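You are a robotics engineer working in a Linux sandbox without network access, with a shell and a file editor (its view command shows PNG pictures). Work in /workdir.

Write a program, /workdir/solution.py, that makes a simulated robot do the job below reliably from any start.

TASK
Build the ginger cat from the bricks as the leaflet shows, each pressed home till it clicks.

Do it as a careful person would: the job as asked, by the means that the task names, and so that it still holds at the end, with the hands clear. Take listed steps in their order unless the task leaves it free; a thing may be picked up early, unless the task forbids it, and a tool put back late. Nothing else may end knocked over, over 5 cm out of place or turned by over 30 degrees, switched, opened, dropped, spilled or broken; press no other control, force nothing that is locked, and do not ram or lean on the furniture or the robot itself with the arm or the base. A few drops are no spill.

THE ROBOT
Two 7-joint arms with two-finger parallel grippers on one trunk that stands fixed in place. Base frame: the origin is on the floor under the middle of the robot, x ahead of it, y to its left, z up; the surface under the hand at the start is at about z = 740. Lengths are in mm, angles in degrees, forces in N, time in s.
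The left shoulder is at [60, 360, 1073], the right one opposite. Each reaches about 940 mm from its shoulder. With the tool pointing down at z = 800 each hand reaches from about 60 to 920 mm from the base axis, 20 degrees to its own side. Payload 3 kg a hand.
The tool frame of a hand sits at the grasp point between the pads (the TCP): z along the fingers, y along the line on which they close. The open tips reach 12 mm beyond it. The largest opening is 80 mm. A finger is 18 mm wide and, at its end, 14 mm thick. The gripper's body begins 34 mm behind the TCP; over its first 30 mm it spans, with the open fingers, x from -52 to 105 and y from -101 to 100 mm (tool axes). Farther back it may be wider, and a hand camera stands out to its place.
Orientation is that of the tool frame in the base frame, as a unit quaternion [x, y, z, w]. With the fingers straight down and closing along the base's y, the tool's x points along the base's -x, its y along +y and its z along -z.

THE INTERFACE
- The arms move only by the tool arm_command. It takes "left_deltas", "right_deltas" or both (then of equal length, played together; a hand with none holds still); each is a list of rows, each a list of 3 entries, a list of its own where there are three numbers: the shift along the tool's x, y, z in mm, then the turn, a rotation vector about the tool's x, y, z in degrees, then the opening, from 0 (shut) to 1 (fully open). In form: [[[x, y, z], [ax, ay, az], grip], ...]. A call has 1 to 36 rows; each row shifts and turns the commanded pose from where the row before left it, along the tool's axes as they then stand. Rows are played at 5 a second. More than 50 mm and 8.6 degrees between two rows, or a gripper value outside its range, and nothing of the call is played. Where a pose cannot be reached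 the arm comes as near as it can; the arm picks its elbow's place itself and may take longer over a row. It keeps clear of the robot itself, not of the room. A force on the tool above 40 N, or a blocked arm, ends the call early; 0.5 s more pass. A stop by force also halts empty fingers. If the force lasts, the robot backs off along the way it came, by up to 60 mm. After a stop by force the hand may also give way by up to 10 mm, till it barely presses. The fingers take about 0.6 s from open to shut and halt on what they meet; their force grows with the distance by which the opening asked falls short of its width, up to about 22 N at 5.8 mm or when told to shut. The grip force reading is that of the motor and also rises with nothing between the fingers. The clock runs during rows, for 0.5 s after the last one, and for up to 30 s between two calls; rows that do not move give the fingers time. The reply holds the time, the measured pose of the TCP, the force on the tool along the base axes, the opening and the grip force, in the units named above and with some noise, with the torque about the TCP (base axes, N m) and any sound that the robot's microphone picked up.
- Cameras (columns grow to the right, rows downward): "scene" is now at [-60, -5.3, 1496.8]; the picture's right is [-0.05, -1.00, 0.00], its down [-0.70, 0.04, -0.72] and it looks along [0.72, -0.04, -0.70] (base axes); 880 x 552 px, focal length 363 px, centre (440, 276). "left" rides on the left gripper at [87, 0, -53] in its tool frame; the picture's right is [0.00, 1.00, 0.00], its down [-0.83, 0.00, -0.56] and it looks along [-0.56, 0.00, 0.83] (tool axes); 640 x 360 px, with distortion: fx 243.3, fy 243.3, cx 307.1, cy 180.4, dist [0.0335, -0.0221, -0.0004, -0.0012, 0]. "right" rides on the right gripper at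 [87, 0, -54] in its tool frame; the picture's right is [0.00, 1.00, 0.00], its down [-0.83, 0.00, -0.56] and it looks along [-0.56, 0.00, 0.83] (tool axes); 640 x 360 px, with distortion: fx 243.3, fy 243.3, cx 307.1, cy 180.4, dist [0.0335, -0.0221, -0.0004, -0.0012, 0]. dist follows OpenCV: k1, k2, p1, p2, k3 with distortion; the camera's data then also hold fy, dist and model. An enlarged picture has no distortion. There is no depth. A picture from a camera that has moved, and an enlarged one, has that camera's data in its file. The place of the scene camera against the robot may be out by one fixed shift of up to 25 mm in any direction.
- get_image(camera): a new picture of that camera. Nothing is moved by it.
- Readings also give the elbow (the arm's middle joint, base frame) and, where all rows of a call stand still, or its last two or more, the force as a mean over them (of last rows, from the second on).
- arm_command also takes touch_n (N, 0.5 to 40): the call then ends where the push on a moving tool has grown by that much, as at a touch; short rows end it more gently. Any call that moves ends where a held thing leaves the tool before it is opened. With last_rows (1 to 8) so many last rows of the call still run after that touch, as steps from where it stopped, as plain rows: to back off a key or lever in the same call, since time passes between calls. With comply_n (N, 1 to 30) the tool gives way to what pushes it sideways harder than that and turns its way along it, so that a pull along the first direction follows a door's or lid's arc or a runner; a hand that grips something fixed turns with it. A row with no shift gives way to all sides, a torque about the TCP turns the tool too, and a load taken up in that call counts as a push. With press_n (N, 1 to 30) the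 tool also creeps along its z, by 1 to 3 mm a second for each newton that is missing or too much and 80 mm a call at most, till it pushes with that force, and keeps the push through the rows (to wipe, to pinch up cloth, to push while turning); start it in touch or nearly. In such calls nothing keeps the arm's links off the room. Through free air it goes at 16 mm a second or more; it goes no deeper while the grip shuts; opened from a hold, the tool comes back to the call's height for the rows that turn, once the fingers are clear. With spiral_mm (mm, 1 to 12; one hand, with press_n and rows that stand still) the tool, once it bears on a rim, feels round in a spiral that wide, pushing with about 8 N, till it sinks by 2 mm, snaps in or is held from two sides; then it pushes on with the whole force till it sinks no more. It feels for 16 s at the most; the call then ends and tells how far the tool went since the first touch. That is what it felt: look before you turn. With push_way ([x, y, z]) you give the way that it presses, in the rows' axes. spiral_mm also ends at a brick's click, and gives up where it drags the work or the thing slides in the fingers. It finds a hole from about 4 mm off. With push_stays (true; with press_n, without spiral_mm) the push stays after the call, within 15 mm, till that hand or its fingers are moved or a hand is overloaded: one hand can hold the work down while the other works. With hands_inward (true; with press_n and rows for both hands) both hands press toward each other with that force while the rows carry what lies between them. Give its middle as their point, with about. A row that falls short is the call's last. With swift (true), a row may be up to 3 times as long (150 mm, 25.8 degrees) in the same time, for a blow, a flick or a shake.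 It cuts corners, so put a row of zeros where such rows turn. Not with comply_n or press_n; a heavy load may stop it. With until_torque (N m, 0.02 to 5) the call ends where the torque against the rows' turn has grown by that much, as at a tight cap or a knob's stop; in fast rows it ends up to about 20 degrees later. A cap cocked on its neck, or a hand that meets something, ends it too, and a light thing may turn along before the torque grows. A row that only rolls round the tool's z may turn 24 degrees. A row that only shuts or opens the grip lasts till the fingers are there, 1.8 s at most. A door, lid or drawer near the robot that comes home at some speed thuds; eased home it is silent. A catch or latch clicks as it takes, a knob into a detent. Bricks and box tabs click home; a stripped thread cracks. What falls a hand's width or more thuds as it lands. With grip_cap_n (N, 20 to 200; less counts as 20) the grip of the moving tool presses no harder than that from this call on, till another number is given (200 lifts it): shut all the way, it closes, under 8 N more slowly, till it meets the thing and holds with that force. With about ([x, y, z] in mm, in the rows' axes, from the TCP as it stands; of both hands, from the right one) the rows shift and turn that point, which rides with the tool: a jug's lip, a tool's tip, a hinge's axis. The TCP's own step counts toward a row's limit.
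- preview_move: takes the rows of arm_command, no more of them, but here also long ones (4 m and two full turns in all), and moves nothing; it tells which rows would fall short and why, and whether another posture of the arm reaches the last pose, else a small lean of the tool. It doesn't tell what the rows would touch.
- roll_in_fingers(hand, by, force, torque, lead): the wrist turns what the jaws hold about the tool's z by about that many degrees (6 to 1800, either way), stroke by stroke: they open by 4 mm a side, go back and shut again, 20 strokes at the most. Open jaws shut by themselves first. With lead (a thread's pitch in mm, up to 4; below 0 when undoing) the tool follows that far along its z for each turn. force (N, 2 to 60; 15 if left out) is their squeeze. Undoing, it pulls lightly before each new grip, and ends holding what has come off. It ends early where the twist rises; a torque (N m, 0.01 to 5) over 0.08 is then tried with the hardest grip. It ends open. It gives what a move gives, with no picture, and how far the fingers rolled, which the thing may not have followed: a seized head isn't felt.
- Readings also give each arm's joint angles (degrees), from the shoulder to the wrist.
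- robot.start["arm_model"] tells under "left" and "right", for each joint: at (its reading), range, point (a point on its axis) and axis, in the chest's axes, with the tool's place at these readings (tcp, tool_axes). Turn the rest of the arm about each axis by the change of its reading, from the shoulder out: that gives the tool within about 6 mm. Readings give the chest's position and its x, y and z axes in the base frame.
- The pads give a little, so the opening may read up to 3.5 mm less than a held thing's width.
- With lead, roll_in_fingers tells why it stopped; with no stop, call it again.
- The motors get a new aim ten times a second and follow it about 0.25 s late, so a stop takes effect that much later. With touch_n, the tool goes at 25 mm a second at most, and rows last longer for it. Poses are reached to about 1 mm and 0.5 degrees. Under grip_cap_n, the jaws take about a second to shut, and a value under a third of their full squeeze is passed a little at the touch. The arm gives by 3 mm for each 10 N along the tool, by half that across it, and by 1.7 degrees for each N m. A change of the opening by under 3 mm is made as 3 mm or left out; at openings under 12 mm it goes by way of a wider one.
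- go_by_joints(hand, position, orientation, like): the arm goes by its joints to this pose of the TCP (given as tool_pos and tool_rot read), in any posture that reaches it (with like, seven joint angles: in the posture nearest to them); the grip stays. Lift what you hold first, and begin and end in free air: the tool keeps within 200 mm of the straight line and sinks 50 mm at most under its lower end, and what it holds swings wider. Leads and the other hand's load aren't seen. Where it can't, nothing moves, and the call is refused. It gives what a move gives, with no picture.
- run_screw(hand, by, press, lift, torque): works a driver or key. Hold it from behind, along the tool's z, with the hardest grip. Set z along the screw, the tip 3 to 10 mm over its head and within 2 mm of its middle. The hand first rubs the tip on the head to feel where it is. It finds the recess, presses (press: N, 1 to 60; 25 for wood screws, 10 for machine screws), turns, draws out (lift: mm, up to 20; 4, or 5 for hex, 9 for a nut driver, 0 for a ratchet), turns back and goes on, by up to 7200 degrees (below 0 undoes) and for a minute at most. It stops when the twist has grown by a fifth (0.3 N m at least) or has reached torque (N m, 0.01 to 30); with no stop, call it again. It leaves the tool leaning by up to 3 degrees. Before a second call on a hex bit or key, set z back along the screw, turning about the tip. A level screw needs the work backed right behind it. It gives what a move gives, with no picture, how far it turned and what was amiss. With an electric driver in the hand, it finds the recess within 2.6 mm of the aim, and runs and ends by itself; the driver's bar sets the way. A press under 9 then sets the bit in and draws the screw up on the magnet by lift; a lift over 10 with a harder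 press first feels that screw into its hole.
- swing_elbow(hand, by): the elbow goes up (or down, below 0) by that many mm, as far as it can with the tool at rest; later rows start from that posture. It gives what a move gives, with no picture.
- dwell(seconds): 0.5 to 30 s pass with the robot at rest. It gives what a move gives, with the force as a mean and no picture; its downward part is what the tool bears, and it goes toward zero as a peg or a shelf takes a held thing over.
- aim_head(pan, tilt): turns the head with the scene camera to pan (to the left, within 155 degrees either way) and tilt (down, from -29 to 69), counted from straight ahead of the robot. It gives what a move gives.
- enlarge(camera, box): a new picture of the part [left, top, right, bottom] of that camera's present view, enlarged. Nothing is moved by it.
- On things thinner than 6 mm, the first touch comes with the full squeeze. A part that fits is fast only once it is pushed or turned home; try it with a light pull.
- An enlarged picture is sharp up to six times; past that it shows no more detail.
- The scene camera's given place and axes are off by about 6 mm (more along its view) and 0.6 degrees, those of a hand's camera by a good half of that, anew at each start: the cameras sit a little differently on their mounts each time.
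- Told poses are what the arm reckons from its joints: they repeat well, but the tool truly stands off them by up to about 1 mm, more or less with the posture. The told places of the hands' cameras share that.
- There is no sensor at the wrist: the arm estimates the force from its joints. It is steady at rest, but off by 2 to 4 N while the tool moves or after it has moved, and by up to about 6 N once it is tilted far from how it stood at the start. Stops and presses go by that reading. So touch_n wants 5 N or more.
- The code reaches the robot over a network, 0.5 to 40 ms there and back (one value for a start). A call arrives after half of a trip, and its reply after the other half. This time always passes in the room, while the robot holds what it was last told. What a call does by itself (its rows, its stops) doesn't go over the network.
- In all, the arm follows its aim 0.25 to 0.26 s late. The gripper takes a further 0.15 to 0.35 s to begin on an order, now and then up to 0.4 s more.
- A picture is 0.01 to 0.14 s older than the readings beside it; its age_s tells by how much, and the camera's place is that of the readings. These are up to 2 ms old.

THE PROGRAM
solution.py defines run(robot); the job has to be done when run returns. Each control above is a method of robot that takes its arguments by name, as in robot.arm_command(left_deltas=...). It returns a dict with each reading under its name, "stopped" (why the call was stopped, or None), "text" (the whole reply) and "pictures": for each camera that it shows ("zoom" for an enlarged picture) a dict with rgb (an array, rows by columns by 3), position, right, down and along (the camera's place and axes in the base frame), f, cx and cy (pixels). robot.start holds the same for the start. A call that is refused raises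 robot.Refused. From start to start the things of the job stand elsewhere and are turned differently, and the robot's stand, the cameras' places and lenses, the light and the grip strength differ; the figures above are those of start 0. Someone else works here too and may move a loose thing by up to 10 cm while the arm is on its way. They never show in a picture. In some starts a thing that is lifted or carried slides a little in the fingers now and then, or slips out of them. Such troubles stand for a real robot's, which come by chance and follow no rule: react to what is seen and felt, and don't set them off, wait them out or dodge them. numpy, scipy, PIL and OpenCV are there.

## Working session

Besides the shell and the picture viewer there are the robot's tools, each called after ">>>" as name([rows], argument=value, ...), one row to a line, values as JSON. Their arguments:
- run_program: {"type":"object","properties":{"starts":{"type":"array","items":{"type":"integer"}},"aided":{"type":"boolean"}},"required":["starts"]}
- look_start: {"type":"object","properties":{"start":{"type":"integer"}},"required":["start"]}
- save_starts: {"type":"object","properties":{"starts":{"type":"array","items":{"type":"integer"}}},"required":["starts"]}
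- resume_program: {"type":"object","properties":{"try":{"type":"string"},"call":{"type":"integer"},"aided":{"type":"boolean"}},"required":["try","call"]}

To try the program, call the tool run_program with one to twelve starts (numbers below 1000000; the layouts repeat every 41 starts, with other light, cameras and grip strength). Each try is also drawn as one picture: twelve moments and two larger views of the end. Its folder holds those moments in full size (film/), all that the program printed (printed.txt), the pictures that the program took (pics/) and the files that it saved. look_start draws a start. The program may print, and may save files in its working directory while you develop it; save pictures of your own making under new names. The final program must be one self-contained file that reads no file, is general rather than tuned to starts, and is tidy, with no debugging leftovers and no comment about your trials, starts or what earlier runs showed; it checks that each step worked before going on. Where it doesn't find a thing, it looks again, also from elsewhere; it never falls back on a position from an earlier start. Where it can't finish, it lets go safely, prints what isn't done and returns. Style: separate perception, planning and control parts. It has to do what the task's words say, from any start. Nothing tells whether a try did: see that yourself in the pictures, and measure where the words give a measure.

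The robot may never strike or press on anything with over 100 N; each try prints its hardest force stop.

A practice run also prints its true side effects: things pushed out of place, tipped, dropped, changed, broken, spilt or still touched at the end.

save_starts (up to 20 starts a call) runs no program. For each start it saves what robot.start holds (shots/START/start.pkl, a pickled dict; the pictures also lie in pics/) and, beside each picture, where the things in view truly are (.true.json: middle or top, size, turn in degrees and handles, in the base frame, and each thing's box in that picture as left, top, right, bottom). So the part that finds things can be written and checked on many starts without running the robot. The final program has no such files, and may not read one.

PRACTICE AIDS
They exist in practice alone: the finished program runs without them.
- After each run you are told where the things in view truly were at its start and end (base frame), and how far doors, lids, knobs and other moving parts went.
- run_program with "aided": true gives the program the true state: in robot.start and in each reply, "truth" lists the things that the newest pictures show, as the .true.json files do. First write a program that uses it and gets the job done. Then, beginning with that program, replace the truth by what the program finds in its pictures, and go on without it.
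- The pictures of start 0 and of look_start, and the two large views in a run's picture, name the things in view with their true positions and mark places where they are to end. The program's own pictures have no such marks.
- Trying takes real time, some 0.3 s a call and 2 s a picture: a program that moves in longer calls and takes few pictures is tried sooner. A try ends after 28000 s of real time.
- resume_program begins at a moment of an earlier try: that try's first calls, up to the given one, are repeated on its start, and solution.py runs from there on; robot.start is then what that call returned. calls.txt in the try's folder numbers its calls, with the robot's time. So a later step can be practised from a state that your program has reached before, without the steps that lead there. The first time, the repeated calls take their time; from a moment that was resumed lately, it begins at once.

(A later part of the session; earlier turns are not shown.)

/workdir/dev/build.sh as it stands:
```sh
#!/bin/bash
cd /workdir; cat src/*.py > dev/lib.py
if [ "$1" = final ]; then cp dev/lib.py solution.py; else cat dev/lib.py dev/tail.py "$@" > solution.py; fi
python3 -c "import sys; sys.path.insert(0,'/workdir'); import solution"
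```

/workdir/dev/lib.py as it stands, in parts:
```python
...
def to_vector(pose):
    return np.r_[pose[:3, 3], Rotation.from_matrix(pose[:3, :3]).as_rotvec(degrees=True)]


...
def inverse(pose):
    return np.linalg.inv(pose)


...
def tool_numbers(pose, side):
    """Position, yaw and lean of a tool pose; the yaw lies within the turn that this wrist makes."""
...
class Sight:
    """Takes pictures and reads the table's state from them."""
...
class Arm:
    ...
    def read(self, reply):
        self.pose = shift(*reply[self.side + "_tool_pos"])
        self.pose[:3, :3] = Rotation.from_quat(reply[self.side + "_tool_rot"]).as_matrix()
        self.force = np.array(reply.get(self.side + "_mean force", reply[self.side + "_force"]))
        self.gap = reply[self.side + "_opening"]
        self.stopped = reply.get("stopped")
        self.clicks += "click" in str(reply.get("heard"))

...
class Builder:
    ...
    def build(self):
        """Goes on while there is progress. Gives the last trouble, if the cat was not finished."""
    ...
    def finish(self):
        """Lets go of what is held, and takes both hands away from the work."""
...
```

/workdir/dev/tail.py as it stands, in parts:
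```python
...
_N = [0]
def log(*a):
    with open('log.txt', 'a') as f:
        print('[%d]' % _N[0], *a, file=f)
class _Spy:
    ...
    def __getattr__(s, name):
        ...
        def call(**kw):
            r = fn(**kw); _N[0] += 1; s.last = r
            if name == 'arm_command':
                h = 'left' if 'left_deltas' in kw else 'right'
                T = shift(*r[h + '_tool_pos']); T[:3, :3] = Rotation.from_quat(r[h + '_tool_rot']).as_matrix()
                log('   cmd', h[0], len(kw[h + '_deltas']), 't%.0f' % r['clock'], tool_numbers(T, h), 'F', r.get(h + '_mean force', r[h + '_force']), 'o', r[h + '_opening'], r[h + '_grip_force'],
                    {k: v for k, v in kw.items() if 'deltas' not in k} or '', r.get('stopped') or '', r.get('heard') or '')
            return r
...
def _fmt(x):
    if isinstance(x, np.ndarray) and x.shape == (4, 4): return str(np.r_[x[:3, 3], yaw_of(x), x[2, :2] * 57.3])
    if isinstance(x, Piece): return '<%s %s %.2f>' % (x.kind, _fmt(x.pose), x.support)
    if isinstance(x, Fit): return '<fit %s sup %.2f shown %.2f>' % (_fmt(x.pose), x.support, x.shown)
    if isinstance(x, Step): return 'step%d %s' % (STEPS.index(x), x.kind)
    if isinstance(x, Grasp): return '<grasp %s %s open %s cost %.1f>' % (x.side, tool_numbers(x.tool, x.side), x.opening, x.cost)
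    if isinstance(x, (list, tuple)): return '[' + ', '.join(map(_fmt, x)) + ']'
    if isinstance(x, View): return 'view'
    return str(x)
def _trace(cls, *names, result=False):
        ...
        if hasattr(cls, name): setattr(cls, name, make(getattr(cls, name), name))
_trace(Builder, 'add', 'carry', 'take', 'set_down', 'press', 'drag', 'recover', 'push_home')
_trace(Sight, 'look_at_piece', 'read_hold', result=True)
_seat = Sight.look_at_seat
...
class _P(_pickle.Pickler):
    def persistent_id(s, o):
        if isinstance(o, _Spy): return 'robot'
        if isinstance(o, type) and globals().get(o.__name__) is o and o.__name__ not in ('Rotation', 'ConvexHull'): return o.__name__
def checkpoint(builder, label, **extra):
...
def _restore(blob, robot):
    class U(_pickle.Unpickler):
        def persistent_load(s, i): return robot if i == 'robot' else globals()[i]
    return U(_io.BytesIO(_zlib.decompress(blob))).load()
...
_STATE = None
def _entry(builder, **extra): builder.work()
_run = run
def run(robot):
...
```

```bash
cd /workdir; python3 - <<'EOF'
s=open('dev/tail.py').read()
s=s.replace("_trace(Builder, 'add', 'carry', 'take', 'set_down', 'press', 'drag', 'recover', 'push_home')\n_trace(Sight, 'look_at_piece', 'read_hold', result=True)",
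"""_trace(Builder, 'add', 'carry', 'set_down', 'push', 'seek', 'recover', 'empty_hand', 'press_on_top', 'seat')
_trace(Sight, 'look_at_piece', 'rise_on_seat', 'read_stray', result=True)
_trace(Arm, 'press', result=True)
_read_hold = Sight.read_hold
def _rh(view, kind, hold):
    r = _read_hold(view, kind, hold); log('  read_hold', 'slid', to_vector(inverse(hold) @ r.pose), 'sup %.2f shown %.2f' % (r.support, r.shown)); return r
Sight.read_hold = staticmethod(_rh)
_follow = Sight.follow_base
def _fb(self, name):
    b = self.table.base; _follow(self, name); log('  follow_base', name, to_vector(inverse(b) @ self.table.base))
Sight.follow_base = _fb""")
s=s.replace("    if isinstance(x, (list, tuple)):","    if isinstance(x, Move): return '<%s %s %s end %s>' % (x.action, _fmt(x.piece), _fmt(x.grasp), None if x.end is None else tool_numbers(x.end, x.grasp.side))\n    if isinstance(x, (list, tuple)):")
s=s.replace("        if isinstance(o, _Spy): return 'robot'","        if isinstance(o, _Spy): return 'robot'\n        if isinstance(o, type) and o.__name__ == 'Refused': return 'Refused'")
s=s.replace("return robot if i == 'robot' else globals()[i]","return robot if i == 'robot' else robot.Refused if i == 'Refused' else globals()[i]")
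s=s.replace("def _entry(builder, **extra): builder.work()","def _entry(builder, **extra):\n    t = builder.build(); builder.finish(); print('built', builder.table.built, builder.doubts, t)")
s=s.replace("            r = fn(**kw); _N[0] += 1; s.last = r","""            try: r = fn(**kw)
            except s.Refused as e:
                log('REFUSED', name, e); raise
            _N[0] += 1; s.last = r""")
open('dev/tail.py','w').write(s)
EOF
cat > dev/sum.sh <<'EOF'
#!/bin/bash
# compact view of a run's log
d=$(ls -d /workdir/runs/$1* | head -1)
awk '/      err/{next} / seat step/{p=1; f=""; next} /cmd/{ if(p){ match($0,/F \[[^]]*\]/); s=substr($0,RSTART+3,RLENGTH-4); n=split(s,a,","); match($0,/\[ *[0-9.]+ +[-0-9.]+ +[0-9.]+/); split(substr($0,RSTART+1,RLENGTH-1),b," "); f=f sprintf(" %.0f@%s",a[3],b[3]); if($0~/click/) f=f "*"; } else if ($0~/stop|click|thud/) print; next} {if(p){print "      forces" f; p=0}} /CHECK|camera|^    </{next} {print}' $d/log.txt | sed -E 's/ +/ /g' | cut -c1-${2:-190}
EOF
dev/build.sh
```

```text
(no output)
```

>>> run_program(starts=[41,1,2,3])

```text
start 41: the program ran to its end; ended at 950 s after 481 calls; force stops 0; side effects: none; picture: runs/018_start41/film.png
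truly, at the start (base frame, mm): green base plate middle [766.0, -110.0, 745.0], turned -93.0 degrees; white two-by-two brick middle [625.0, -206.0, 752.0], turned 93.0 degrees; white two-by-two brick middle [712.0, -402.0, 752.0], turned -93.0 degrees; orange two-by-two brick middle [605.0, -432.0, 752.0], turned -69.0 degrees; orange two-by-two brick middle [791.0, 29.0, 752.0], turned -58.0 degrees; orange two-by-six brick middle [792.0, -345.0, 752.0], turned 94.0 degrees; orange two-by-three brick middle [614.0, -19.0, 752.0], turned -99.0 degrees; brown two-by-two brick middle [755.0, -244.0, 752.0], turned -88.0 degrees; white two-by-two brick middle [663.0, -317.0, 752.0], turned 100.0 degrees; orange two-by-two building tile middle [616.0, -367.0, 743.0], turned 84.0 degrees; red two-by-two building plate middle [609.0, -265.0, 745.0], turned -78.0 degrees; brown one-by-two brick middle [575.0, -167.0, 752.0], turned -76.0 degrees; white two-by-four brick middle [719.0, 178.0, 752.0], turned -78.0 degrees; orange one-by-two brick middle [698.0, 24.0, 752.0], turned -101.0 degrees; orange two-by-two brick middle [795.0, 118.0, 752.0], turned 87.0 degrees; green one-by-two brick middle [606.0, 118.0, 752.0], turned -82.0 degrees
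truly, at the end (base frame, mm): green base plate middle [761.0, -116.0, 745.0], turned -92.0 degrees; white two-by-two brick middle [762.0, -84.0, 758.0], turned 88.0 degrees; white two-by-two brick middle [760.0, -148.0, 816.0], turned -92.0 degrees; orange two-by-two brick middle [762.0, -84.0, 777.0], turned -2.0 degrees; orange two-by-two brick middle [760.0, -148.0, 777.0], turned -2.0 degrees; orange two-by-six brick middle [761.0, -116.0, 797.0], turned 88.0 degrees; orange two-by-three brick middle [762.0, -76.0, 816.0], turned -92.0 degrees; brown two-by-two brick middle [761.0, -116.0, 816.0], turned -92.0 degrees; white two-by-two brick middle [760.0, -148.0, 758.0], turned 88.0 degrees; orange two-by-two building tile middle [761.0, -100.0, 827.0], turned 88.0 degrees; red two-by-two building plate middle [760.0, -148.0, 829.0], turned -92.0 degrees; brown one-by-two brick middle [763.0, -60.0, 835.0], turned -2.0 degrees; white two-by-four brick middle [760.0, -148.0, 841.0], turned -92.0 degrees; orange one-by-two brick middle [763.0, -60.0, 854.0], turned -2.0 degrees; orange two-by-two brick middle [760.0, -148.0, 861.0], turned 88.0 degrees; green one-by-two brick middle [761.0, -124.0, 861.0], turned -2.0 degrees
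The cat is built.

start 1: the program ran to its end; ended at 934 s after 448 calls; force stops 0; side effects: none; picture: runs/018_start1/film.png
truly, at the start (base frame, mm): green base plate middle [727.0, -72.0, 745.0], turned -84.0 degrees; white two-by-two brick middle [602.0, -150.0, 752.0], turned 79.0 degrees; white two-by-two brick middle [790.0, -394.0, 752.0], turned -112.0 degrees; orange two-by-two brick middle [599.0, -467.0, 752.0], turned -97.0 degrees; orange two-by-two brick middle [794.0, 60.0, 752.0], turned -111.0 degrees; orange two-by-six brick middle [870.0, -353.0, 752.0], turned 97.0 degrees; orange two-by-three brick middle [710.0, 67.0, 752.0], turned -66.0 degrees; brown two-by-two brick middle [870.0, -186.0, 752.0], turned -64.0 degrees; white two-by-two brick middle [583.0, -212.0, 752.0], turned 90.0 degrees; orange two-by-two building tile middle [616.0, -311.0, 743.0], turned 84.0 degrees; red two-by-two building plate middle [739.0, -251.0, 745.0], turned -104.0 degrees; brown one-by-two brick middle [661.0, -232.0, 752.0], turned -80.0 degrees; white two-by-four brick middle [728.0, 172.0, 752.0], turned -71.0 degrees; orange one-by-two brick middle [608.0, -54.0, 752.0], turned -64.0 degrees; orange two-by-two brick middle [850.0, 30.0, 752.0], turned 72.0 degrees; green one-by-two brick middle [628.0, 86.0, 752.0], turned -82.0 degrees
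truly, at the end (base frame, mm): green base plate middle [716.0, -82.0, 745.0], turned -86.0 degrees; white two-by-two brick middle [714.0, -50.0, 758.0], turned 94.0 degrees; white two-by-two brick middle [718.0, -114.0, 816.0], turned -86.0 degrees; orange two-by-two brick middle [717.0, -114.0, 861.0], turned -86.0 degrees; orange two-by-two brick middle [718.0, -114.0, 777.0], turned 4.0 degrees; orange two-by-six brick middle [716.0, -82.0, 797.0], turned 94.0 degrees; orange two-by-three brick middle [713.0, -42.0, 816.0], turned 94.0 degrees; brown two-by-two brick middle [715.0, -82.0, 816.0], turned 4.0 degrees; white two-by-two brick middle [718.0, -114.0, 758.0], turned 94.0 degrees; orange two-by-two building tile middle [714.0, -66.0, 827.0], turned 94.0 degrees; red two-by-two building plate middle [718.0, -114.0, 829.0], turned -86.0 degrees; brown one-by-two brick middle [712.0, -26.0, 835.0], turned 4.0 degrees; white two-by-four brick middle [717.0, -114.0, 841.0], turned 94.0 degrees; orange one-by-two brick middle [711.0, -26.0, 854.0], turned 4.0 degrees; orange two-by-two brick middle [714.0, -50.0, 777.0], turned -176.0 degrees; green one-by-two brick middle [716.0, -90.0, 861.0], turned 4.0 degrees
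The cat is built.

start 2: the program ran to its end; ended at 1445 s after 815 calls; force stops 0; side effects: none; picture: runs/018_start2/film.png
truly, at the start (base frame, mm): green base plate middle [750.0, -90.0, 745.0], turned -86.0 degrees; white two-by-two brick middle [606.0, -138.0, 752.0], turned 81.0 degrees; white two-by-two brick middle [777.0, -316.0, 752.0], turned -70.0 degrees; orange two-by-two brick middle [576.0, -370.0, 752.0], turned -84.0 degrees; orange two-by-two brick middle [799.0, 73.0, 752.0], turned -50.0 degrees; orange two-by-six brick middle [874.0, -241.0, 752.0], turned 56.0 degrees; orange two-by-three brick middle [652.0, 9.0, 752.0], turned -112.0 degrees; brown two-by-two brick middle [756.0, -249.0, 752.0], turned -93.0 degrees; white two-by-two brick middle [602.0, -254.0, 752.0], turned 85.0 degrees; orange two-by-two building tile middle [712.0, -434.0, 743.0], turned 66.0 degrees; red two-by-two building plate middle [634.0, -329.0, 745.0], turned -105.0 degrees; brown one-by-two brick middle [708.0, -271.0, 752.0], turned -83.0 degrees; white two-by-four brick middle [726.0, 177.0, 752.0], turned -91.0 degrees; orange one-by-two brick middle [597.0, 20.0, 752.0], turned -67.0 degrees; orange two-by-two brick middle [865.0, 184.0, 752.0], turned 68.0 degrees; green one-by-two brick middle [576.0, 150.0, 752.0], turned -74.0 degrees
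truly, at the end (base frame, mm): green base plate middle [729.0, -63.0, 745.0], turned -85.0 degrees; white two-by-two brick middle [726.0, -31.0, 758.0], turned 95.0 degrees; white two-by-two brick middle [731.0, -95.0, 816.0], turned 5.0 degrees; orange two-by-two brick middle [726.0, -31.0, 777.0], turned -85.0 degrees; orange two-by-two brick middle [731.0, -94.0, 777.0], turned 5.0 degrees; orange two-by-six brick middle [728.0, -63.0, 797.0], turned 95.0 degrees; orange two-by-three brick middle [725.0, -23.0, 816.0], turned -85.0 degrees; brown two-by-two brick middle [728.0, -63.0, 816.0], turned -85.0 degrees; white two-by-two brick middle [731.0, -94.0, 758.0], turned 95.0 degrees; orange two-by-two building tile middle [726.0, -47.0, 827.0], turned 95.0 degrees; red two-by-two building plate middle [731.0, -95.0, 829.0], turned -85.0 degrees; brown one-by-two brick middle [723.0, -7.0, 835.0], turned 5.0 degrees; white two-by-four brick middle [730.0, -95.0, 841.0], turned -85.0 degrees; orange one-by-two brick middle [723.0, -7.0, 854.0], turned 5.0 degrees; orange two-by-two brick middle [730.0, -95.0, 861.0], turned 95.0 degrees; green one-by-two brick middle [732.0, -119.0, 861.0], turned 5.0 degrees
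Not done: 2 pieces, from the orange 2x2 slope of step 11 on; the cat is not where it was.

start 3: the program ran to its end; ended at 896 s after 448 calls; force stops 0; side effects: none; picture: runs/018_start3/film.png
truly, at the start (base frame, mm): green base plate middle [693.0, -109.0, 745.0], turned -104.0 degrees; white two-by-two brick middle [729.0, -237.0, 752.0], turned 102.0 degrees; white two-by-two brick middle [716.0, -390.0, 752.0], turned -76.0 degrees; orange two-by-two brick middle [578.0, -393.0, 752.0], turned -95.0 degrees; orange two-by-two brick middle [769.0, 42.0, 752.0], turned -61.0 degrees; orange two-by-six brick middle [878.0, -340.0, 752.0], turned 75.0 degrees; orange two-by-three brick middle [709.0, 76.0, 752.0], turned -90.0 degrees; brown two-by-two brick middle [811.0, -279.0, 752.0], turned -77.0 degrees; white two-by-two brick middle [581.0, -307.0, 752.0], turned 114.0 degrees; orange two-by-two building tile middle [638.0, -412.0, 743.0], turned 75.0 degrees; red two-by-two building plate middle [781.0, -374.0, 745.0], turned -75.0 degrees; brown one-by-two brick middle [632.0, -274.0, 752.0], turned -58.0 degrees; white two-by-four brick middle [696.0, 193.0, 752.0], turned -90.0 degrees; orange one-by-two brick middle [760.0, 95.0, 752.0], turned -88.0 degrees; orange two-by-two brick middle [760.0, 170.0, 752.0], turned 104.0 degrees; green one-by-two brick middle [642.0, 49.0, 752.0], turned -108.0 degrees
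truly, at the end (base frame, mm): green base plate middle [666.0, -121.0, 745.0], turned -105.0 degrees; white two-by-two brick middle [674.0, -90.0, 758.0], turned 75.0 degrees; white two-by-two brick middle [657.0, -152.0, 816.0], turned -105.0 degrees; orange two-by-two brick middle [674.0, -90.0, 777.0], turned -105.0 degrees; orange two-by-two brick middle [657.0, -152.0, 777.0], turned -15.0 degrees; orange two-by-six brick middle [665.0, -121.0, 797.0], turned 75.0 degrees; orange two-by-three brick middle [675.0, -82.0, 816.0], turned -105.0 degrees; brown two-by-two brick middle [665.0, -121.0, 816.0], turned -105.0 degrees; white two-by-two brick middle [657.0, -152.0, 758.0], turned 165.0 degrees; orange two-by-two building tile middle [669.0, -105.0, 827.0], turned 75.0 degrees; red two-by-two building plate middle [657.0, -152.0, 829.0], turned -15.0 degrees; brown one-by-two brick middle [679.0, -67.0, 835.0], turned -15.0 degrees; white two-by-four brick middle [657.0, -152.0, 841.0], turned -105.0 degrees; orange one-by-two brick middle [680.0, -67.0, 854.0], turned -15.0 degrees; orange two-by-two brick middle [656.0, -152.0, 861.0], turned 75.0 degrees; green one-by-two brick middle [662.0, -129.0, 861.0], turned -15.0 degrees
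The cat is built.
```

View /workdir/runs/018_start41/film.png

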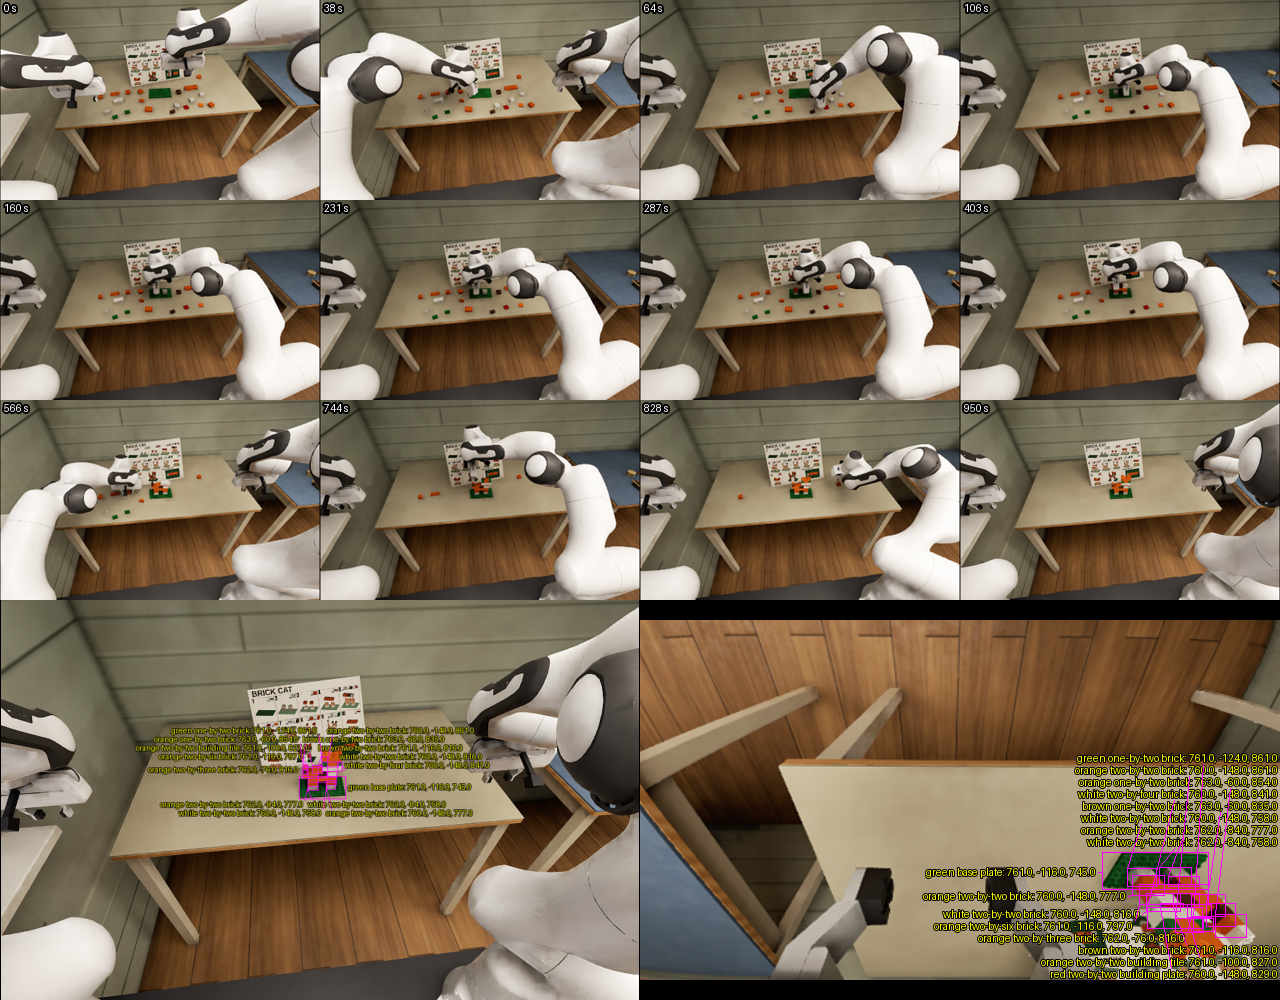

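```bash
cd /workdir; dev/sum.sh 018_start3 170 | grep -v -E 'look_at_piece|set_down|read_hold' | head -150
```

```text
[29] survey 20 leaflet [898.53 47.19 740. -19.08 -0. 0. ] 
[31] add <add <white 2x2 brick [ 728.93 -237.92 740. 12.49 0. 0. ] 0.86> <grasp right [ 728.93 -237.92 758.9 102.49 0. 0. ] open 44 cost 1.1> end None>
[36] seat hold [-0.6 -0.34 19.22 -0.1 -0. -0.04] base moved [-0.08 -0.38 0.04 -0. 0. -0.01] rel [ -0.16 -70.01 34.04 -0.38 0.11 0.47]
[38] seat hold [-0.78 -0.32 19.37 -0.07 0.05 -0. ] base moved [ 0.37 0.34 0.07 -0. -0. -0. ] rel [ 0.32 -0.4 11.97 0.02 0.19 0.13]
 forces 4@769.6 17@769.5 0@769.4
[41] press -> 0.10000000000002274
[43] seat hold [-0.71 -0.3 19.3 -0.08 0.1 0.09] base moved [ 0.39 -0.87 -0.08 -0. -0. -0.08] rel [-0.2 0.77 12.4 0.07 0.1 -0.22]
[45] cmd r 9 t96 [698.3 -79.8 765.6 75.46 0.03 -0.41] F [1.41, -0.89, 14.12] o 30.7 33.8 click
[46] press -> 2.8999999999999773
[49] rise_on_seat -> 0.09857021556922518
[51] add <add <white 2x2 brick [ 580.88 -307.57 740. 23.55 0. 0. ] 0.84> <grasp right [ 580.88 -307.57 758.9 23.55 0. -0. ] open 44 cost 0.9> end None>
[56] seat hold [-0.05 -0.25 19.3 0.12 -0.19 0.13] base moved [-0.06 0.07 -0.24 -0. 0. -0.01] rel [ 0.15 -69.93 33.71 -0.06 -0.11 -0.43]
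[58] seat hold [ 0.12 -0.31 19.14 0.17 -0.1 -0.03] base moved [-0.02 0. 0.09 -0. 0. 0.07] rel [ 0.1 -0.02 12.08 0.12 -0.02 -0.04]
 forces 4@768.6 13@765.5* 2@765.5
[61] press -> 3.1000000000000227
[64] rise_on_seat -> 0.03339374870847678
[66] add <add <orange 2x2 brick [ 577.95 -393.9 740. 85.02 0. -0. ] 0.86> <grasp right [ 577.95 -393.9 758.9 85.02 0. -0. ] open 44 cost 0.6> end None>
[71] seat hold [-0.73 -0.36 18.98 0.09 0.11 -0. ] base moved [ 0.47 0.14 -0.04 -0. 0. -0. ] rel [ -0.83 -70.25 13.6 0.23 0.14 0.16]
[73] seat hold [-0.65 -0.28 18.93 0.12 0.1 0.05] base moved [-0.2 -0.19 0.34 -0. 0. -0. ] rel [ 0.67 0.14 11.24 0.19 0.16 0.13]
 forces 4@788.2 17@788.1 3@788.1
[76] press -> 0.10000000000002274
[78] seat hold [-0.46 -0.26 18.85 0.13 -0.08 0.04] base moved [-0.53 -0.54 -0.17 -0. -0. -0.12] rel [ 0.99 0.12 12.21 0.07 -0.01 0.12]
[81] press -> 0.0
[83] seat hold [-0.51 -0.26 18.89 0.19 -0.08 0.01] base moved [-1.02 -0.48 -0.1 0. -0. -0.2 ] rel [ 1.29 0.27 12.38 -0.24 -0.01 0.21]
[85] cmd r 10 t174 [694.7 -79.4 784.2 75.46 0.21 -0.27] F [3.57, 1.56, 15.82] o 31.0 34.2 click
[86] press -> 3.099999999999909
[89] rise_on_seat -> -0.04559591248255401
[92] carry <carry <orange 2x2 brick [769.92 41.98 740. 28.41 0. -0. ] 0.85> <grasp left [769.92 41.98 753.6 -61.59 -0. -0. ] open 44 cost 3.2> end [589.54 -17.43 753.9 -6
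[102] add <add <orange 2x2 brick [589.73 -18.69 740. 28.47 0. -0. ] 0.84> <grasp right [589.73 -18.69 758.9 28.47 0. -0. ] open 44 cost 0.8> end None>
[107] seat hold [ 0.13 -0.33 19.66 0.14 -0.32 0.03] base moved [ 0.1 0.02 0.42 -0. 0. -0.01] rel [ 0.95 -70.08 13.36 -0.03 -0.38 -0.24]
[109] seat hold [ 0.36 -0.2 19.51 0.21 -0.42 0.05] base moved [ 0.07 0.15 -0.37 -0. 0. -0.01] rel [ 0.68 0.04 13.44 0.03 0.09 0.22]
 forces 4@788. 13@784.8 18@784.8* 2@784.8
[113] press -> 3.2000000000000455
[116] rise_on_seat -> 0.02411153658204057
[118] push <push <orange 2x6 brick [ 878.43 -341.25 740. 74.42 -0. 0. ] 0.80> <grasp right [ 907.24 -349.29 767.44 164.42 -6.72 -24.08] open 0 cost 12.9> end [ 878.35 -34
[122] seek [ 849.53 -333.19 740. ]
[126] carry <carry <orange 2x6 brick [ 858.04 -334.83 740. 74.56 0. -0. ] 0.82> <grasp right [ 857.81 -335.66 755.51 74.56 14.46 -3.99] open 44 cost 10.7> end [ 724.31 -2
[135] add <add <orange 2x6 brick [ 724.69 -271.46 740. 74.53 -0. -0. ] 0.86> <grasp right [ 724.69 -271.46 758.9 74.53 -0. -0. ] open 44 cost 0.4> end None>
[140] seat hold [-0.33 -0.37 19.04 -0.08 0.01 -0.14] base moved [ 0.14 0.15 -0.12 -0. 0. -0.11] rel [ 0.03 -69.47 12.48 -0.17 0.07 0.12]
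[142] seat hold [-0.03 -0.29 18.94 -0.01 -0.15 -0.1 ] base moved [-0.28 -0.41 -0.2 0. -0. 0.08] rel [ 1.32 -0.26 12.52 0.13 -0.08 0. ]
 forces 4@806.9 21@803.7* 3@803.7
[145] press -> 3.199999999999932
[148] rise_on_seat -> 0.12505470782855355
[150] add <add <white 2x2 brick [ 715.65 -390.22 740. 14.25 0. 0. ] 0.85> <grasp right [ 715.65 -390.22 758.9 104.25 0. 0. ] open 44 cost 1.1> end None>
[155] seat hold [-0.62 -0.37 19.19 0.01 -0.09 -0.14] base moved [ 0.07 0.09 -0.13 0. 0. -0.07] rel [ 0.07 -70.23 11.79 -0.22 -0.16 0.11]
[157] seat hold [-0.44 -0.29 19.09 0.14 -0.04 -0.1 ] base moved [ 0.09 -0.17 0.19 -0. -0. 0.1 ] rel [ 1.06 -0.92 12.09 0.1 -0.03 -0.07]
 forces 3@825.9 13@823.* 1@823.1
[160] press -> 2.8999999999999773
[163] rise_on_seat -> -0.09898572078043344
[165] add <add <brown 2x2 brick [ 811.29 -279.52 740. 12.85 0. -0. ] 0.80> <grasp right [ 811.29 -279.52 758.9 102.85 -0. -0. ] open 44 cost 1.1> end None>
[170] seat hold [-1.24 -0.29 20.04 0.2 -0.26 0.03] base moved [ 0.42 -0.02 0.21 -0. 0. -0.16] rel [ -4.43 -70.1 11.35 -0. -0.42 0.02]
[172] seat hold [-0.96 -0.39 19.88 0.19 -0.43 0. ] base moved [ 0.12 -0.12 -0.26 0. 0. 0.17] rel [-2.5 0.88 12.19 0.2 -0.04 -0.12]
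 forces 3@826.5 13@823.4* 4@823.4
[175] press -> 3.1000000000000227
[178] rise_on_seat -> 0.006903675997932623
[180] add <add <orange 2x3 brick [709.39 74.54 740. 89.83 -0. -0. ] 0.86> <grasp right [709.37 66.54 758.9 89.83 -0. -0. ] open 44 cost 0.9> end None>
[185] seat hold [-9.7 -0.41 19.15 0.16 -0.2 -0.07] base moved [ 0.29 -0.18 0.24 -0. 0. -0.15] rel [ -4.11 -70.11 12.36 -0.07 -0.39 -0.16]
[187] seat hold [-9.5 -0.39 19.08 0.16 -0.16 -0. ] base moved [ 0.03 0.06 -0.12 0. 0. 0.07] rel [-2.04 -0.41 12.05 0.16 0.13 -0.19]
 forces 3@825.9 11@822.9* 1@822.9
[190] press -> 3.0
[193] rise_on_seat -> 0.1898827987254208
[195] add <add <red 2x2 plate [ 780.2 -374.42 740. 15.17 0. 0. ] 0.86> <grasp right [ 780.2 -374.42 753.6 15.17 0. -0. ] open 44 cost 1.1> end None>
[200] seat hold [-0.85 -0.3 13.91 0.29 -0.05 0.28] base moved [ 0.11 0.2 0.34 0. 0. -0.07] rel [ -0.37 -69.07 10.54 -0.37 -0.09 -0.36]
[202] seat hold [-0.29 -0.32 13.57 0.2 -0.03 0.33] base moved [-0.04 -0.18 0.09 -0. 0. 0.1 ] rel [ 0.72 -0.11 12.19 -0.01 -0.06 -0.32]
 forces 4@839.6 14@836.3* 5@836.3
[205] press -> 3.300000000000068
[208] rise_on_seat -> 0.05279344427867727
[210] add <add <orange 2x2 tile [ 637.93 -412.63 740. 75.23 -0. -0. ] 0.90> <grasp right [ 637.93 -412.63 753.6 75.23 -0. 0. ] open 44 cost 0.4> end None>
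[215] seat hold [-0.59 -0.38 13.9 0.34 -0.18 -0.03] base moved [ 0.37 0.1 -0.08 -0. 0. -0.13] rel [ -0.85 -69.19 11.26 -0.21 -0.17 -0.43]
[217] seat hold [-0.37 -0.33 13.76 0.36 -0.3 -0.05] base moved [-0.44 -0.38 -0.29 -0. 0. 0.15] rel [ 0.5 0.44 12.18 0.11 -0.29 -0.05]
 forces 4@839.9 12@836.9* 2@836.9
[220] press -> 3.0
[223] rise_on_seat -> 0.3862678841616116
[226] carry <carry <white 2x4 brick [696.43 193.06 740. 89.96 0. -0. ] 0.84> <grasp left [696.43 193.06 753.6 -0.04 -0. -0. ] open 76 cost 6.4> end [589.54 102.57 753.9 -
[236] add <add <white 2x4 brick [588.8 101.16 740. 90.37 0. 0. ] 0.85> <grasp right [588.8 101.16 758.9 90.37 0. 0. ] open 44 cost 0.8> end None>
[241] seat hold [-0.51 -0.33 19.35 -0.25 0.08 0.04] base moved [ 0.2 -0.27 0.3 -0. -0. -0.13] rel [ 0.23 -69.44 11.26 0.2 0.09 0.19]
[243] seat hold [-0.48 -0.29 19.3 -0.24 0.11 0.03] base moved [-0.15 0.11 -0.1 -0. 0. 0.11] rel [ 1.17 -0.59 11.96 0.24 0.15 0.12]
 forces 4@852.1 13@848.8* 1@848.9
[246] press -> 3.300000000000068
[249] rise_on_seat -> -0.05703794711075716
[251] add <add <brown 1x2 brick [ 631.75 -275.19 740. 31.96 0. -0. ] 0.78> <grasp right [ 631.75 -275.19 758.9 31.96 0. -0. ] open 44 cost 0.7> end None>
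[256] seat hold [-1.5 -0.29 19.82 -0.04 -0.41 -0.05] base moved [ 0.4 -0.1 0.3 -0. 0. 0.09] rel [ -2. -69.53 11.07 0.15 -0.51 -0.46]
[258] seat hold [-1.42 -0.3 19.78 -0.06 -0.6 -0.1 ] base moved [ 0.48 -0.42 -0.02 0. 0. -0.24] rel [ 0.51 -0.03 11.49 -0.02 -0.2 0.32]
 forces 3@846.3 13@846. 1@846.1
[261] press -> 0.2999999999999545
[263] seat hold [-1.34 -0.32 19.76 -0.02 -0.66 -0.13] base moved [ 0.47 -0.75 -0.03 0. -0. 0.1 ] rel [ 0.35 0.95 12.23 0.32 0.25 -0.29]
[266] press -> 0.10000000000002274
[268] seat hold [-1.53 -0.27 19.9 0.05 -0.67 -0.09] base moved [-0.22 -0.55 0.28 0. 0. -0.02] rel [ 0.44 0.85 12.05 -0.16 0.2 0.15]
[270] cmd r 9 t539 [686.6 -63.6 842.2 75.46 1.08 -0.47] F [0.11, -0.98, 10.79] o 30.7 34.1 click
[271] press -> 3.199999999999932
[274] rise_on_seat -> -0.1513762665192644
[277] carry <carry <orange 2x2 brick [760.91 169.96 740. 13.3 0. -0. ] 0.85> <grasp left [760.91 169.96 753.6 -76.7 -0. -0. ] open 44 cost 3.2> end [724.54 12.57 753.9 -7
[287] add <add <orange 2x2 brick [724.22 11.92 740. 13.77 0. 0. ] 0.85> <grasp right [724.22 11.92 758.9 103.77 0. -0. ] open 44 cost 1.1> end None>
[292] seat hold [-1.85 -0.34 18.94 0.26 -0.14 0.1 ] base moved [ 0.06 0.28 -0.08 0. 0. -0.07] rel [ -0.96 -69.42 11.58 -0.08 0.07 0.01]
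[294] seat hold [-1.48 -0.35 18.77 0.32 -0.27 -0.04] base moved [-0.16 0.14 -0.21 0. -0. 0.07] rel [ 1.46 0.02 12.26 0.07 -0.06 -0.08]
 forces 4@870.4 13@867.3* 3@867.3
[297] press -> 3.1000000000000227
[300] rise_on_seat -> -0.10784669082727305
[303] carry <carry <orange 1x2 brick [761.11 94.5 740. 1.06 0. -0. ] 0.86> <grasp left [761.11 94.5 753.6 -88.94 -0. -0. ] open 28 cost 1.6> end [709.54 57.57 753.9 -88.9
[313] add <add <orange 1x2 brick [708.74 57.16 740. 1.22 0. 0. ] 0.86> <grasp right [708.74 57.16 758.9 1.22 0. -0. ] open 44 cost 1.5> end None>
[318] seat hold [-1.06 -0.33 19.93 -0.08 -0.31 -0.1 ] base moved [ 0.03 0.04 -0.1 -0. 0. 0.11] rel [ -0.99 -69.94 11.45 0.09 -0.14 -0.15]
[320] seat hold [-0.5 -0.37 19.69 -0.1 -0.58 -0.23] base moved [ 0.34 -0.57 0.12 0. -0. -0.21] rel [ 1.03 0.29 11.88 0.21 -0.41 0.06]
 forces 3@864.5 9@861.6* 4@861.6
[323] press -> 2.8999999999999773
[326] rise_on_seat -> -0.01910713268557629
[328] add <add <green 1x2 brick [641.97 48.32 740. 161.32 -0. 0. ] 0.82> <grasp right [645.28 47.2 758.9 -18.68 -0. -0. ] open 44 cost 2.0> end None>
[333] seat hold [ 2.26 -0.33 18.8 -0.07 -0.2 -0.11] base moved [ 0.35 0.41 0.25 0. 0. -0.19] rel [ -3.9 -70.68 11.42 -0.08 -0.16 0.03]
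[335] seat hold [ 2.53 -0.36 18.74 -0.11 -0.36 -0.19] base moved [-0.18 -0.32 0.04 0. -0. -0.26] rel [-2.36 0.42 12.45 0.31 -0.26 0.3 ]
 forces 2@869.9 8@867.1* 1@867.1
[338] press -> 2.7999999999999545
[341] rise_on_seat -> -0.005446433035558584
[343] add <add <green 1x2 brick [599.24 215.62 740. 22.19 0. -0. ] 0.85> <grasp right [596. 214.3 758.9 22.19 0. -0. ] open 44 cost 0.9> end None>
[348] seat hold [-4.79 -0.28 19.99 0.01 -0.26 -0.04] base moved [ 0.11 0.12 0.12 0. -0. -0.01] rel [ 2.57 -70.46 10.41 -0.18 -0.25 -0.26]
[350] seat hold [-4.09 -0.35 19.69 0.03 -0.45 -0.02] base moved [ 0.01 0.2 -0.02 0. -0. 0.02] rel [ 3.86 0.31 12.26 0.08 0.09 -0.27]
 forces 4@870.5 9@867.8* 4@867.9
[353] press -> 2.7000000000000455
[356] rise_on_seat -> -0.21319746653512084
[358] add <add <white 1x2 brick [635.82 182.41 740. 0.91 0. 0. ] 0.88> <grasp right [635.82 182.41 758.9 0.91 0. -0. ] open 44 cost 1.5> end None>
[363] seat hold [-1.06 -0.36 19.75 0.02 -0.17 0.01] base moved [ 0. 0.14 -0.24 -0. -0. 0.24] rel [ -0.62 -68.94 10.6 -0.12 -0.17 -0.26]
[365] seat hold [-0.74 -0.35 19.65 0.11 -0.34 0.05] base moved [ 0.25 -0.5 0.5 0. -0. -0.27] rel [ 0.98 0.16 11.4 0.17 -0.27 0.39]
 forces 4@883.6 8@880.6* 5@880.6
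[368] press -> 3.0
[371] rise_on_seat -> -0.015202869412178188
[374] carry <carry <orange 2x4 plate [782.77 269.77 740. 95.22 0. -0. ] 0.86> <grasp left [782.77 269.77 753.6 -84.78 -0. -0. ] open 44 cost 3.2> end [649.54 132.57 753.9
[384] add <add <orange 2x4 plate [649.12 130.75 740. 95.38 -0. -0. ] 0.86> <grasp right [649.12 130.75 753.6 95.38 -0. -0. ] open 44 cost 0.9> end None>
[389] seat hold [-1.2 -0.36 14.49 0.39 0.1 0. ] base moved [ 0.36 0.27 -0.2 0. 0. -0.25] rel [ -0.34 -69.45 11.21 0. 0.31 0.04]
[391] seat hold [-1.14 -0.35 14.47 0.39 0.14 -0.06] base moved [-0.38 -0.01 -0.68 0. 0. 0.09] rel [ 1.02 0.14 12.09 0.1 0.34 -0.03]
 forces 4@885.5 24@881.7* 1@881.8
[394] press -> 3.7999999999999545
[397] rise_on_seat -> -0.21040163161114833
[399] carry <carry <orange 2x2 slope [ 869.02 -481. 740. 68.68 0. -0. ] 0.77> <grasp right [ 868.23 -480.69 755.51 -21.32 -5.45 -13.97] open 44 cost 10.7> end [ 813.75 -4
[408] add <add <orange 2x2 slope [ 815.4 -453.37 740. 68.2 -0. -0. ] 0.83> <grasp right [ 815.4 -453.37 758.9 -111.8 -0. -0. ] open 44 cost 4.3> end None>
[413] seat hold [-0.58 -0.31 19.98 0.09 -0.34 0.1 ] base moved [ 0.41 -0.09 0.64 -0. 0. -0.17] rel [ -1.33 -69.4 11.77 -0.22 -0.42 -0.03]
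[415] seat hold [-0.28 -0.31 19.83 0.16 -0.45 0.24] base moved [-0.44 0.13 -1.14 -0. 0. 0.1 ] rel [ 0.88 -0.11 14.16 -0.04 -0. -0.16]
 forces 3@897.3 14@893.9* 1@894.
[418] press -> 3.3999999999999773
[421] rise_on_seat -> 0.32877896133550166
[424] carry <carry <orange 2x2 slope [705.04 299.18 740. 65.62 0. -0. ] 0.80> <grasp left [705.04 299.18 753.6 65.62 0. -0. ] open 44 cost 3.2> end [604.54 177.57 753.9 6
[434] add <add <orange 2x2 slope [605.33 176.58 740. 66.1 0. -0. ] 0.76> <grasp right [605.33 176.58 758.9 66.1 0. -0. ] open 44 cost 0.2> end None>
[439] seat hold [ -0.31 -0.4 19.52 -179.86 0.22 -0.1 ] base moved [ 0.18 0.1 0.17 0. -0. -0.01] rel [-3.55 69.39 10.24 0.05 0.09 -0.04]
[441] seat hold [ -0.05 -0.39 19.4 -179.97 0.34 0.1 ] base moved [ 0.1 -0.35 -0.02 0. -0. 0.03] rel [-3.4 0.2 12.17 -0.15 0.21 0.04]
 forces 4@896.4 13@893.3* 2@893.4
[444] press -> 3.1000000000000227
[447] rise_on_seat -> None
```

```bash
cd /workdir; dev/sum.sh 018_start2 200 | grep -v -E 'set_down|read_hold' | awk '/slope/{p=1} p' | head -60; grep -c TROUBLE runs/018_*/log.txt; grep -h -E 'TROUBLE|REFUSED' runs/018_*/log.txt | cut -c1-150 | head -40
```

```text
[555] look_at_piece -> <orange 2x2 slope [782.5 197.9 740. 74.57 0. -0. ] 0.77>
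[555] carry <carry <orange 2x2 slope [782.5 197.9 740. 74.57 0. -0. ] 0.77> <grasp left [782.5 197.9 753.6 74.57 0. -0. ] open 44 cost 3.2> end [650.75 136.17 753.9 44.57 0. -0. ]>
[565] look_at_piece -> <orange 2x2 slope [650.13 135.79 740. 44.78 0. -0. ] 0.86>
[565] add <add <orange 2x2 slope [650.13 135.79 740. 44.78 0. -0. ] 0.86> <grasp right [650.13 135.79 758.9 224.78 0. -0. ] open 44 cost 4.1> end None>
[570] seat hold [-1.37 0.87 19.25 -0.01 -0.27 0. ] base moved [-0.67 -0.03 -1.79 0. 0. -0.57] rel [ -0.73 -70. 13.9 0.28 -0.26 0.85]
[573] follow_base right [ 0. 0. 0. -0. -0. -0.]
[573] TROUBLE the cat is not where it was
[573] recover None
[573] empty_hand
[578] seek [620.75 -73.83 740.3 ]
[582] follow_base scene [ 0. 0. 0. -0. -0. -0.]
[589] survey 2 leaflet [ 983.06 -229.15 740. 2.1 -0. -0. ] 
[591] look_at_piece -> <orange 2x2 slope [ 621.82 -72.3 740. -145.52 -0. 0. ] 0.85>
[591] add <add <orange 2x2 slope [ 621.82 -72.3 740. -145.52 -0. 0. ] 0.85> <grasp right [621.82 -72.3 758.9 34.48 -0. -0. ] open 44 cost 0.6> end None>
[596] seat hold [ 0.72 0.8 18.76 -0.26 -0.28 -0.21] base moved [ 0.35 -0.13 0.48 0. 0. 0.29] rel [ -0.26 -70.31 11.86 0.18 -0.37 -0.29]
[599] follow_base right [ 0. 0. 0. -0. 0. -0.]
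[599] TROUBLE the cat is not where it was
[599] recover None
[599] empty_hand
[604] seek [620.75 -73.83 740.3 ]
[608] follow_base scene [ 0. 0. 0. -0. 0. -0.]
[615] survey 2 leaflet [ 983.07 -229.13 740. 2.11 -0. -0. ] 
[617] look_at_piece -> <orange 2x2 slope [ 619.79 -73.76 740. -144.53 0. 0. ] 0.85>
[617] add <add <orange 2x2 slope [ 619.79 -73.76 740. -144.53 0. 0. ] 0.85> <grasp right [619.79 -73.76 758.9 35.47 -0. 0. ] open 44 cost 0.6> end None>
[622] seat hold [-0.1 0.89 18.43 0.04 -0.24 0.1 ] base moved [ 0.01 0.18 -0.08 0. 0. -0.03] rel [ 0.08 -70.1 12.24 -0.09 -0.28 -0.1 ]
[625] follow_base right [ 0. 0. -0. 0. -0. -0.]
[625] TROUBLE the cat is not where it was
[625] recover None
[625] empty_hand
[630] seek [620.75 -73.83 740.3 ]
[634] follow_base scene [ 0. 0. -0. 0. -0. -0.]
[641] survey 2 leaflet [ 983.06 -229.12 740. 2.11 -0. -0. ] 
[643] look_at_piece -> <orange 2x2 slope [ 620.25 -73.31 740. -145.65 0. 0. ] 0.85>
[643] add <add <orange 2x2 slope [ 620.25 -73.31 740. -145.65 0. 0. ] 0.85> <grasp right [620.25 -73.31 758.9 34.35 -0. 0. ] open 44 cost 0.6> end None>
[648] seat hold [-0.06 0.87 19.24 -0.08 -0.22 -0. ] base moved [-0.05 -0.03 -0.08 0. 0. -0.01] rel [ 0.01 -69.63 11.39 0.01 -0.4 0.09]
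[651] follow_base right [ 0. 0. -0. -0. 0. 0.]
[651] TROUBLE the cat is not where it was
[651] recover None
[651] empty_hand
[654] cmd r 9 t1225 [621. -73.1 759.5 34.66 0.11 0.03] F [-0.5, -1.2, 1.5] o 31.0 20.6 {'touch_n': 6.0} stopped in row 9 (right hand): the force on the tool changed by as much as was asked; the comman
[656] seek [620.75 -73.83 740.3 ]
[660] follow_base scene [ 0. 0. -0. -0. 0. 0.]
[667] survey 2 leaflet [ 983.17 -229.12 740. 2.11 -0. -0. ] 
[669] look_at_piece -> <orange 2x2 slope [ 620.7 -72.29 740. -145.4 0. 0. ] 0.85>
[669] add <add <orange 2x2 slope [ 620.7 -72.29 740. -145.4 0. 0. ] 0.85> <grasp right [620.7 -72.29 758.9 34.6 -0. 0. ] open 44 cost 0.6> end None>
[674] seat hold [ 0.75 0.79 18.45 -0.28 -0.28 -0.22] base moved [ 0.02 0.14 -0.13 0. 0. 0.01] rel [ 0.71 -69.71 11.96 0.08 -0.17 0.16]
[677] follow_base right [ 0. -0. 0. -0. -0. -0.]
[677] TROUBLE the cat is not where it was
[677] recover None
[677] empty_hand
[682] seek [620.75 -73.83 740.3 ]
[686] follow_base scene [ 0. -0. 0. -0. -0. -0.]
[693] survey 2 leaflet [ 983.07 -229.13 740. 2.11 -0. -0. ] 
[695] look_at_piece -> <orange 2x2 slope [ 620.19 -73.1 740. -145.26 0. 0. ] 0.86>
[695] add <add <orange 2x2 slope [ 620.19 -73.1 740. -145.26 0. 0. ] 0.86> <grasp right [620.19 -73.1 758.9 34.74 -0. -0. ] open 44 cost 0.6> end None>
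[700] seat hold [ 0.24 0.83 18.33 -0.15 -0.37 -0.11] base moved [-0.78 -0.21 -0.8 0. 0. 0.04] rel [ 0.25 -69.93 13.34 0.06 -0.21 0.08]
[703] follow_base right [ 0. 0. 0. -0. 0. -0.]
[703] TROUBLE the cat is not where it was
[703] recover None
[703] empty_hand
runs/018_start1/log.txt:0
runs/018_start2/log.txt:14
runs/018_start3/log.txt:0
runs/018_start41/log.txt:1
[157] TROUBLE the orange 2x6 brick does not go on its studs
[231] TROUBLE the orange 2x3 brick is no longer there [665.75  61.17 740.  ]
[414] TROUBLE the green 1x2 brick does not go on its studs
[459] TROUBLE the green 1x2 brick does not go on its studs
[573] TROUBLE the cat is not where it was
[599] TROUBLE the cat is not where it was
[625] TROUBLE the cat is not where it was
[651] TROUBLE the cat is not where it was
[677] TROUBLE the cat is not where it was
[703] TROUBLE the cat is not where it was
[729] TROUBLE the cat is not where it was
[755] TROUBLE the cat is not where it was
[781] TROUBLE the cat is not where it was
[807] TROUBLE the cat is not where it was
[92] TROUBLE the orange 2x2 brick does not go on its studs
```

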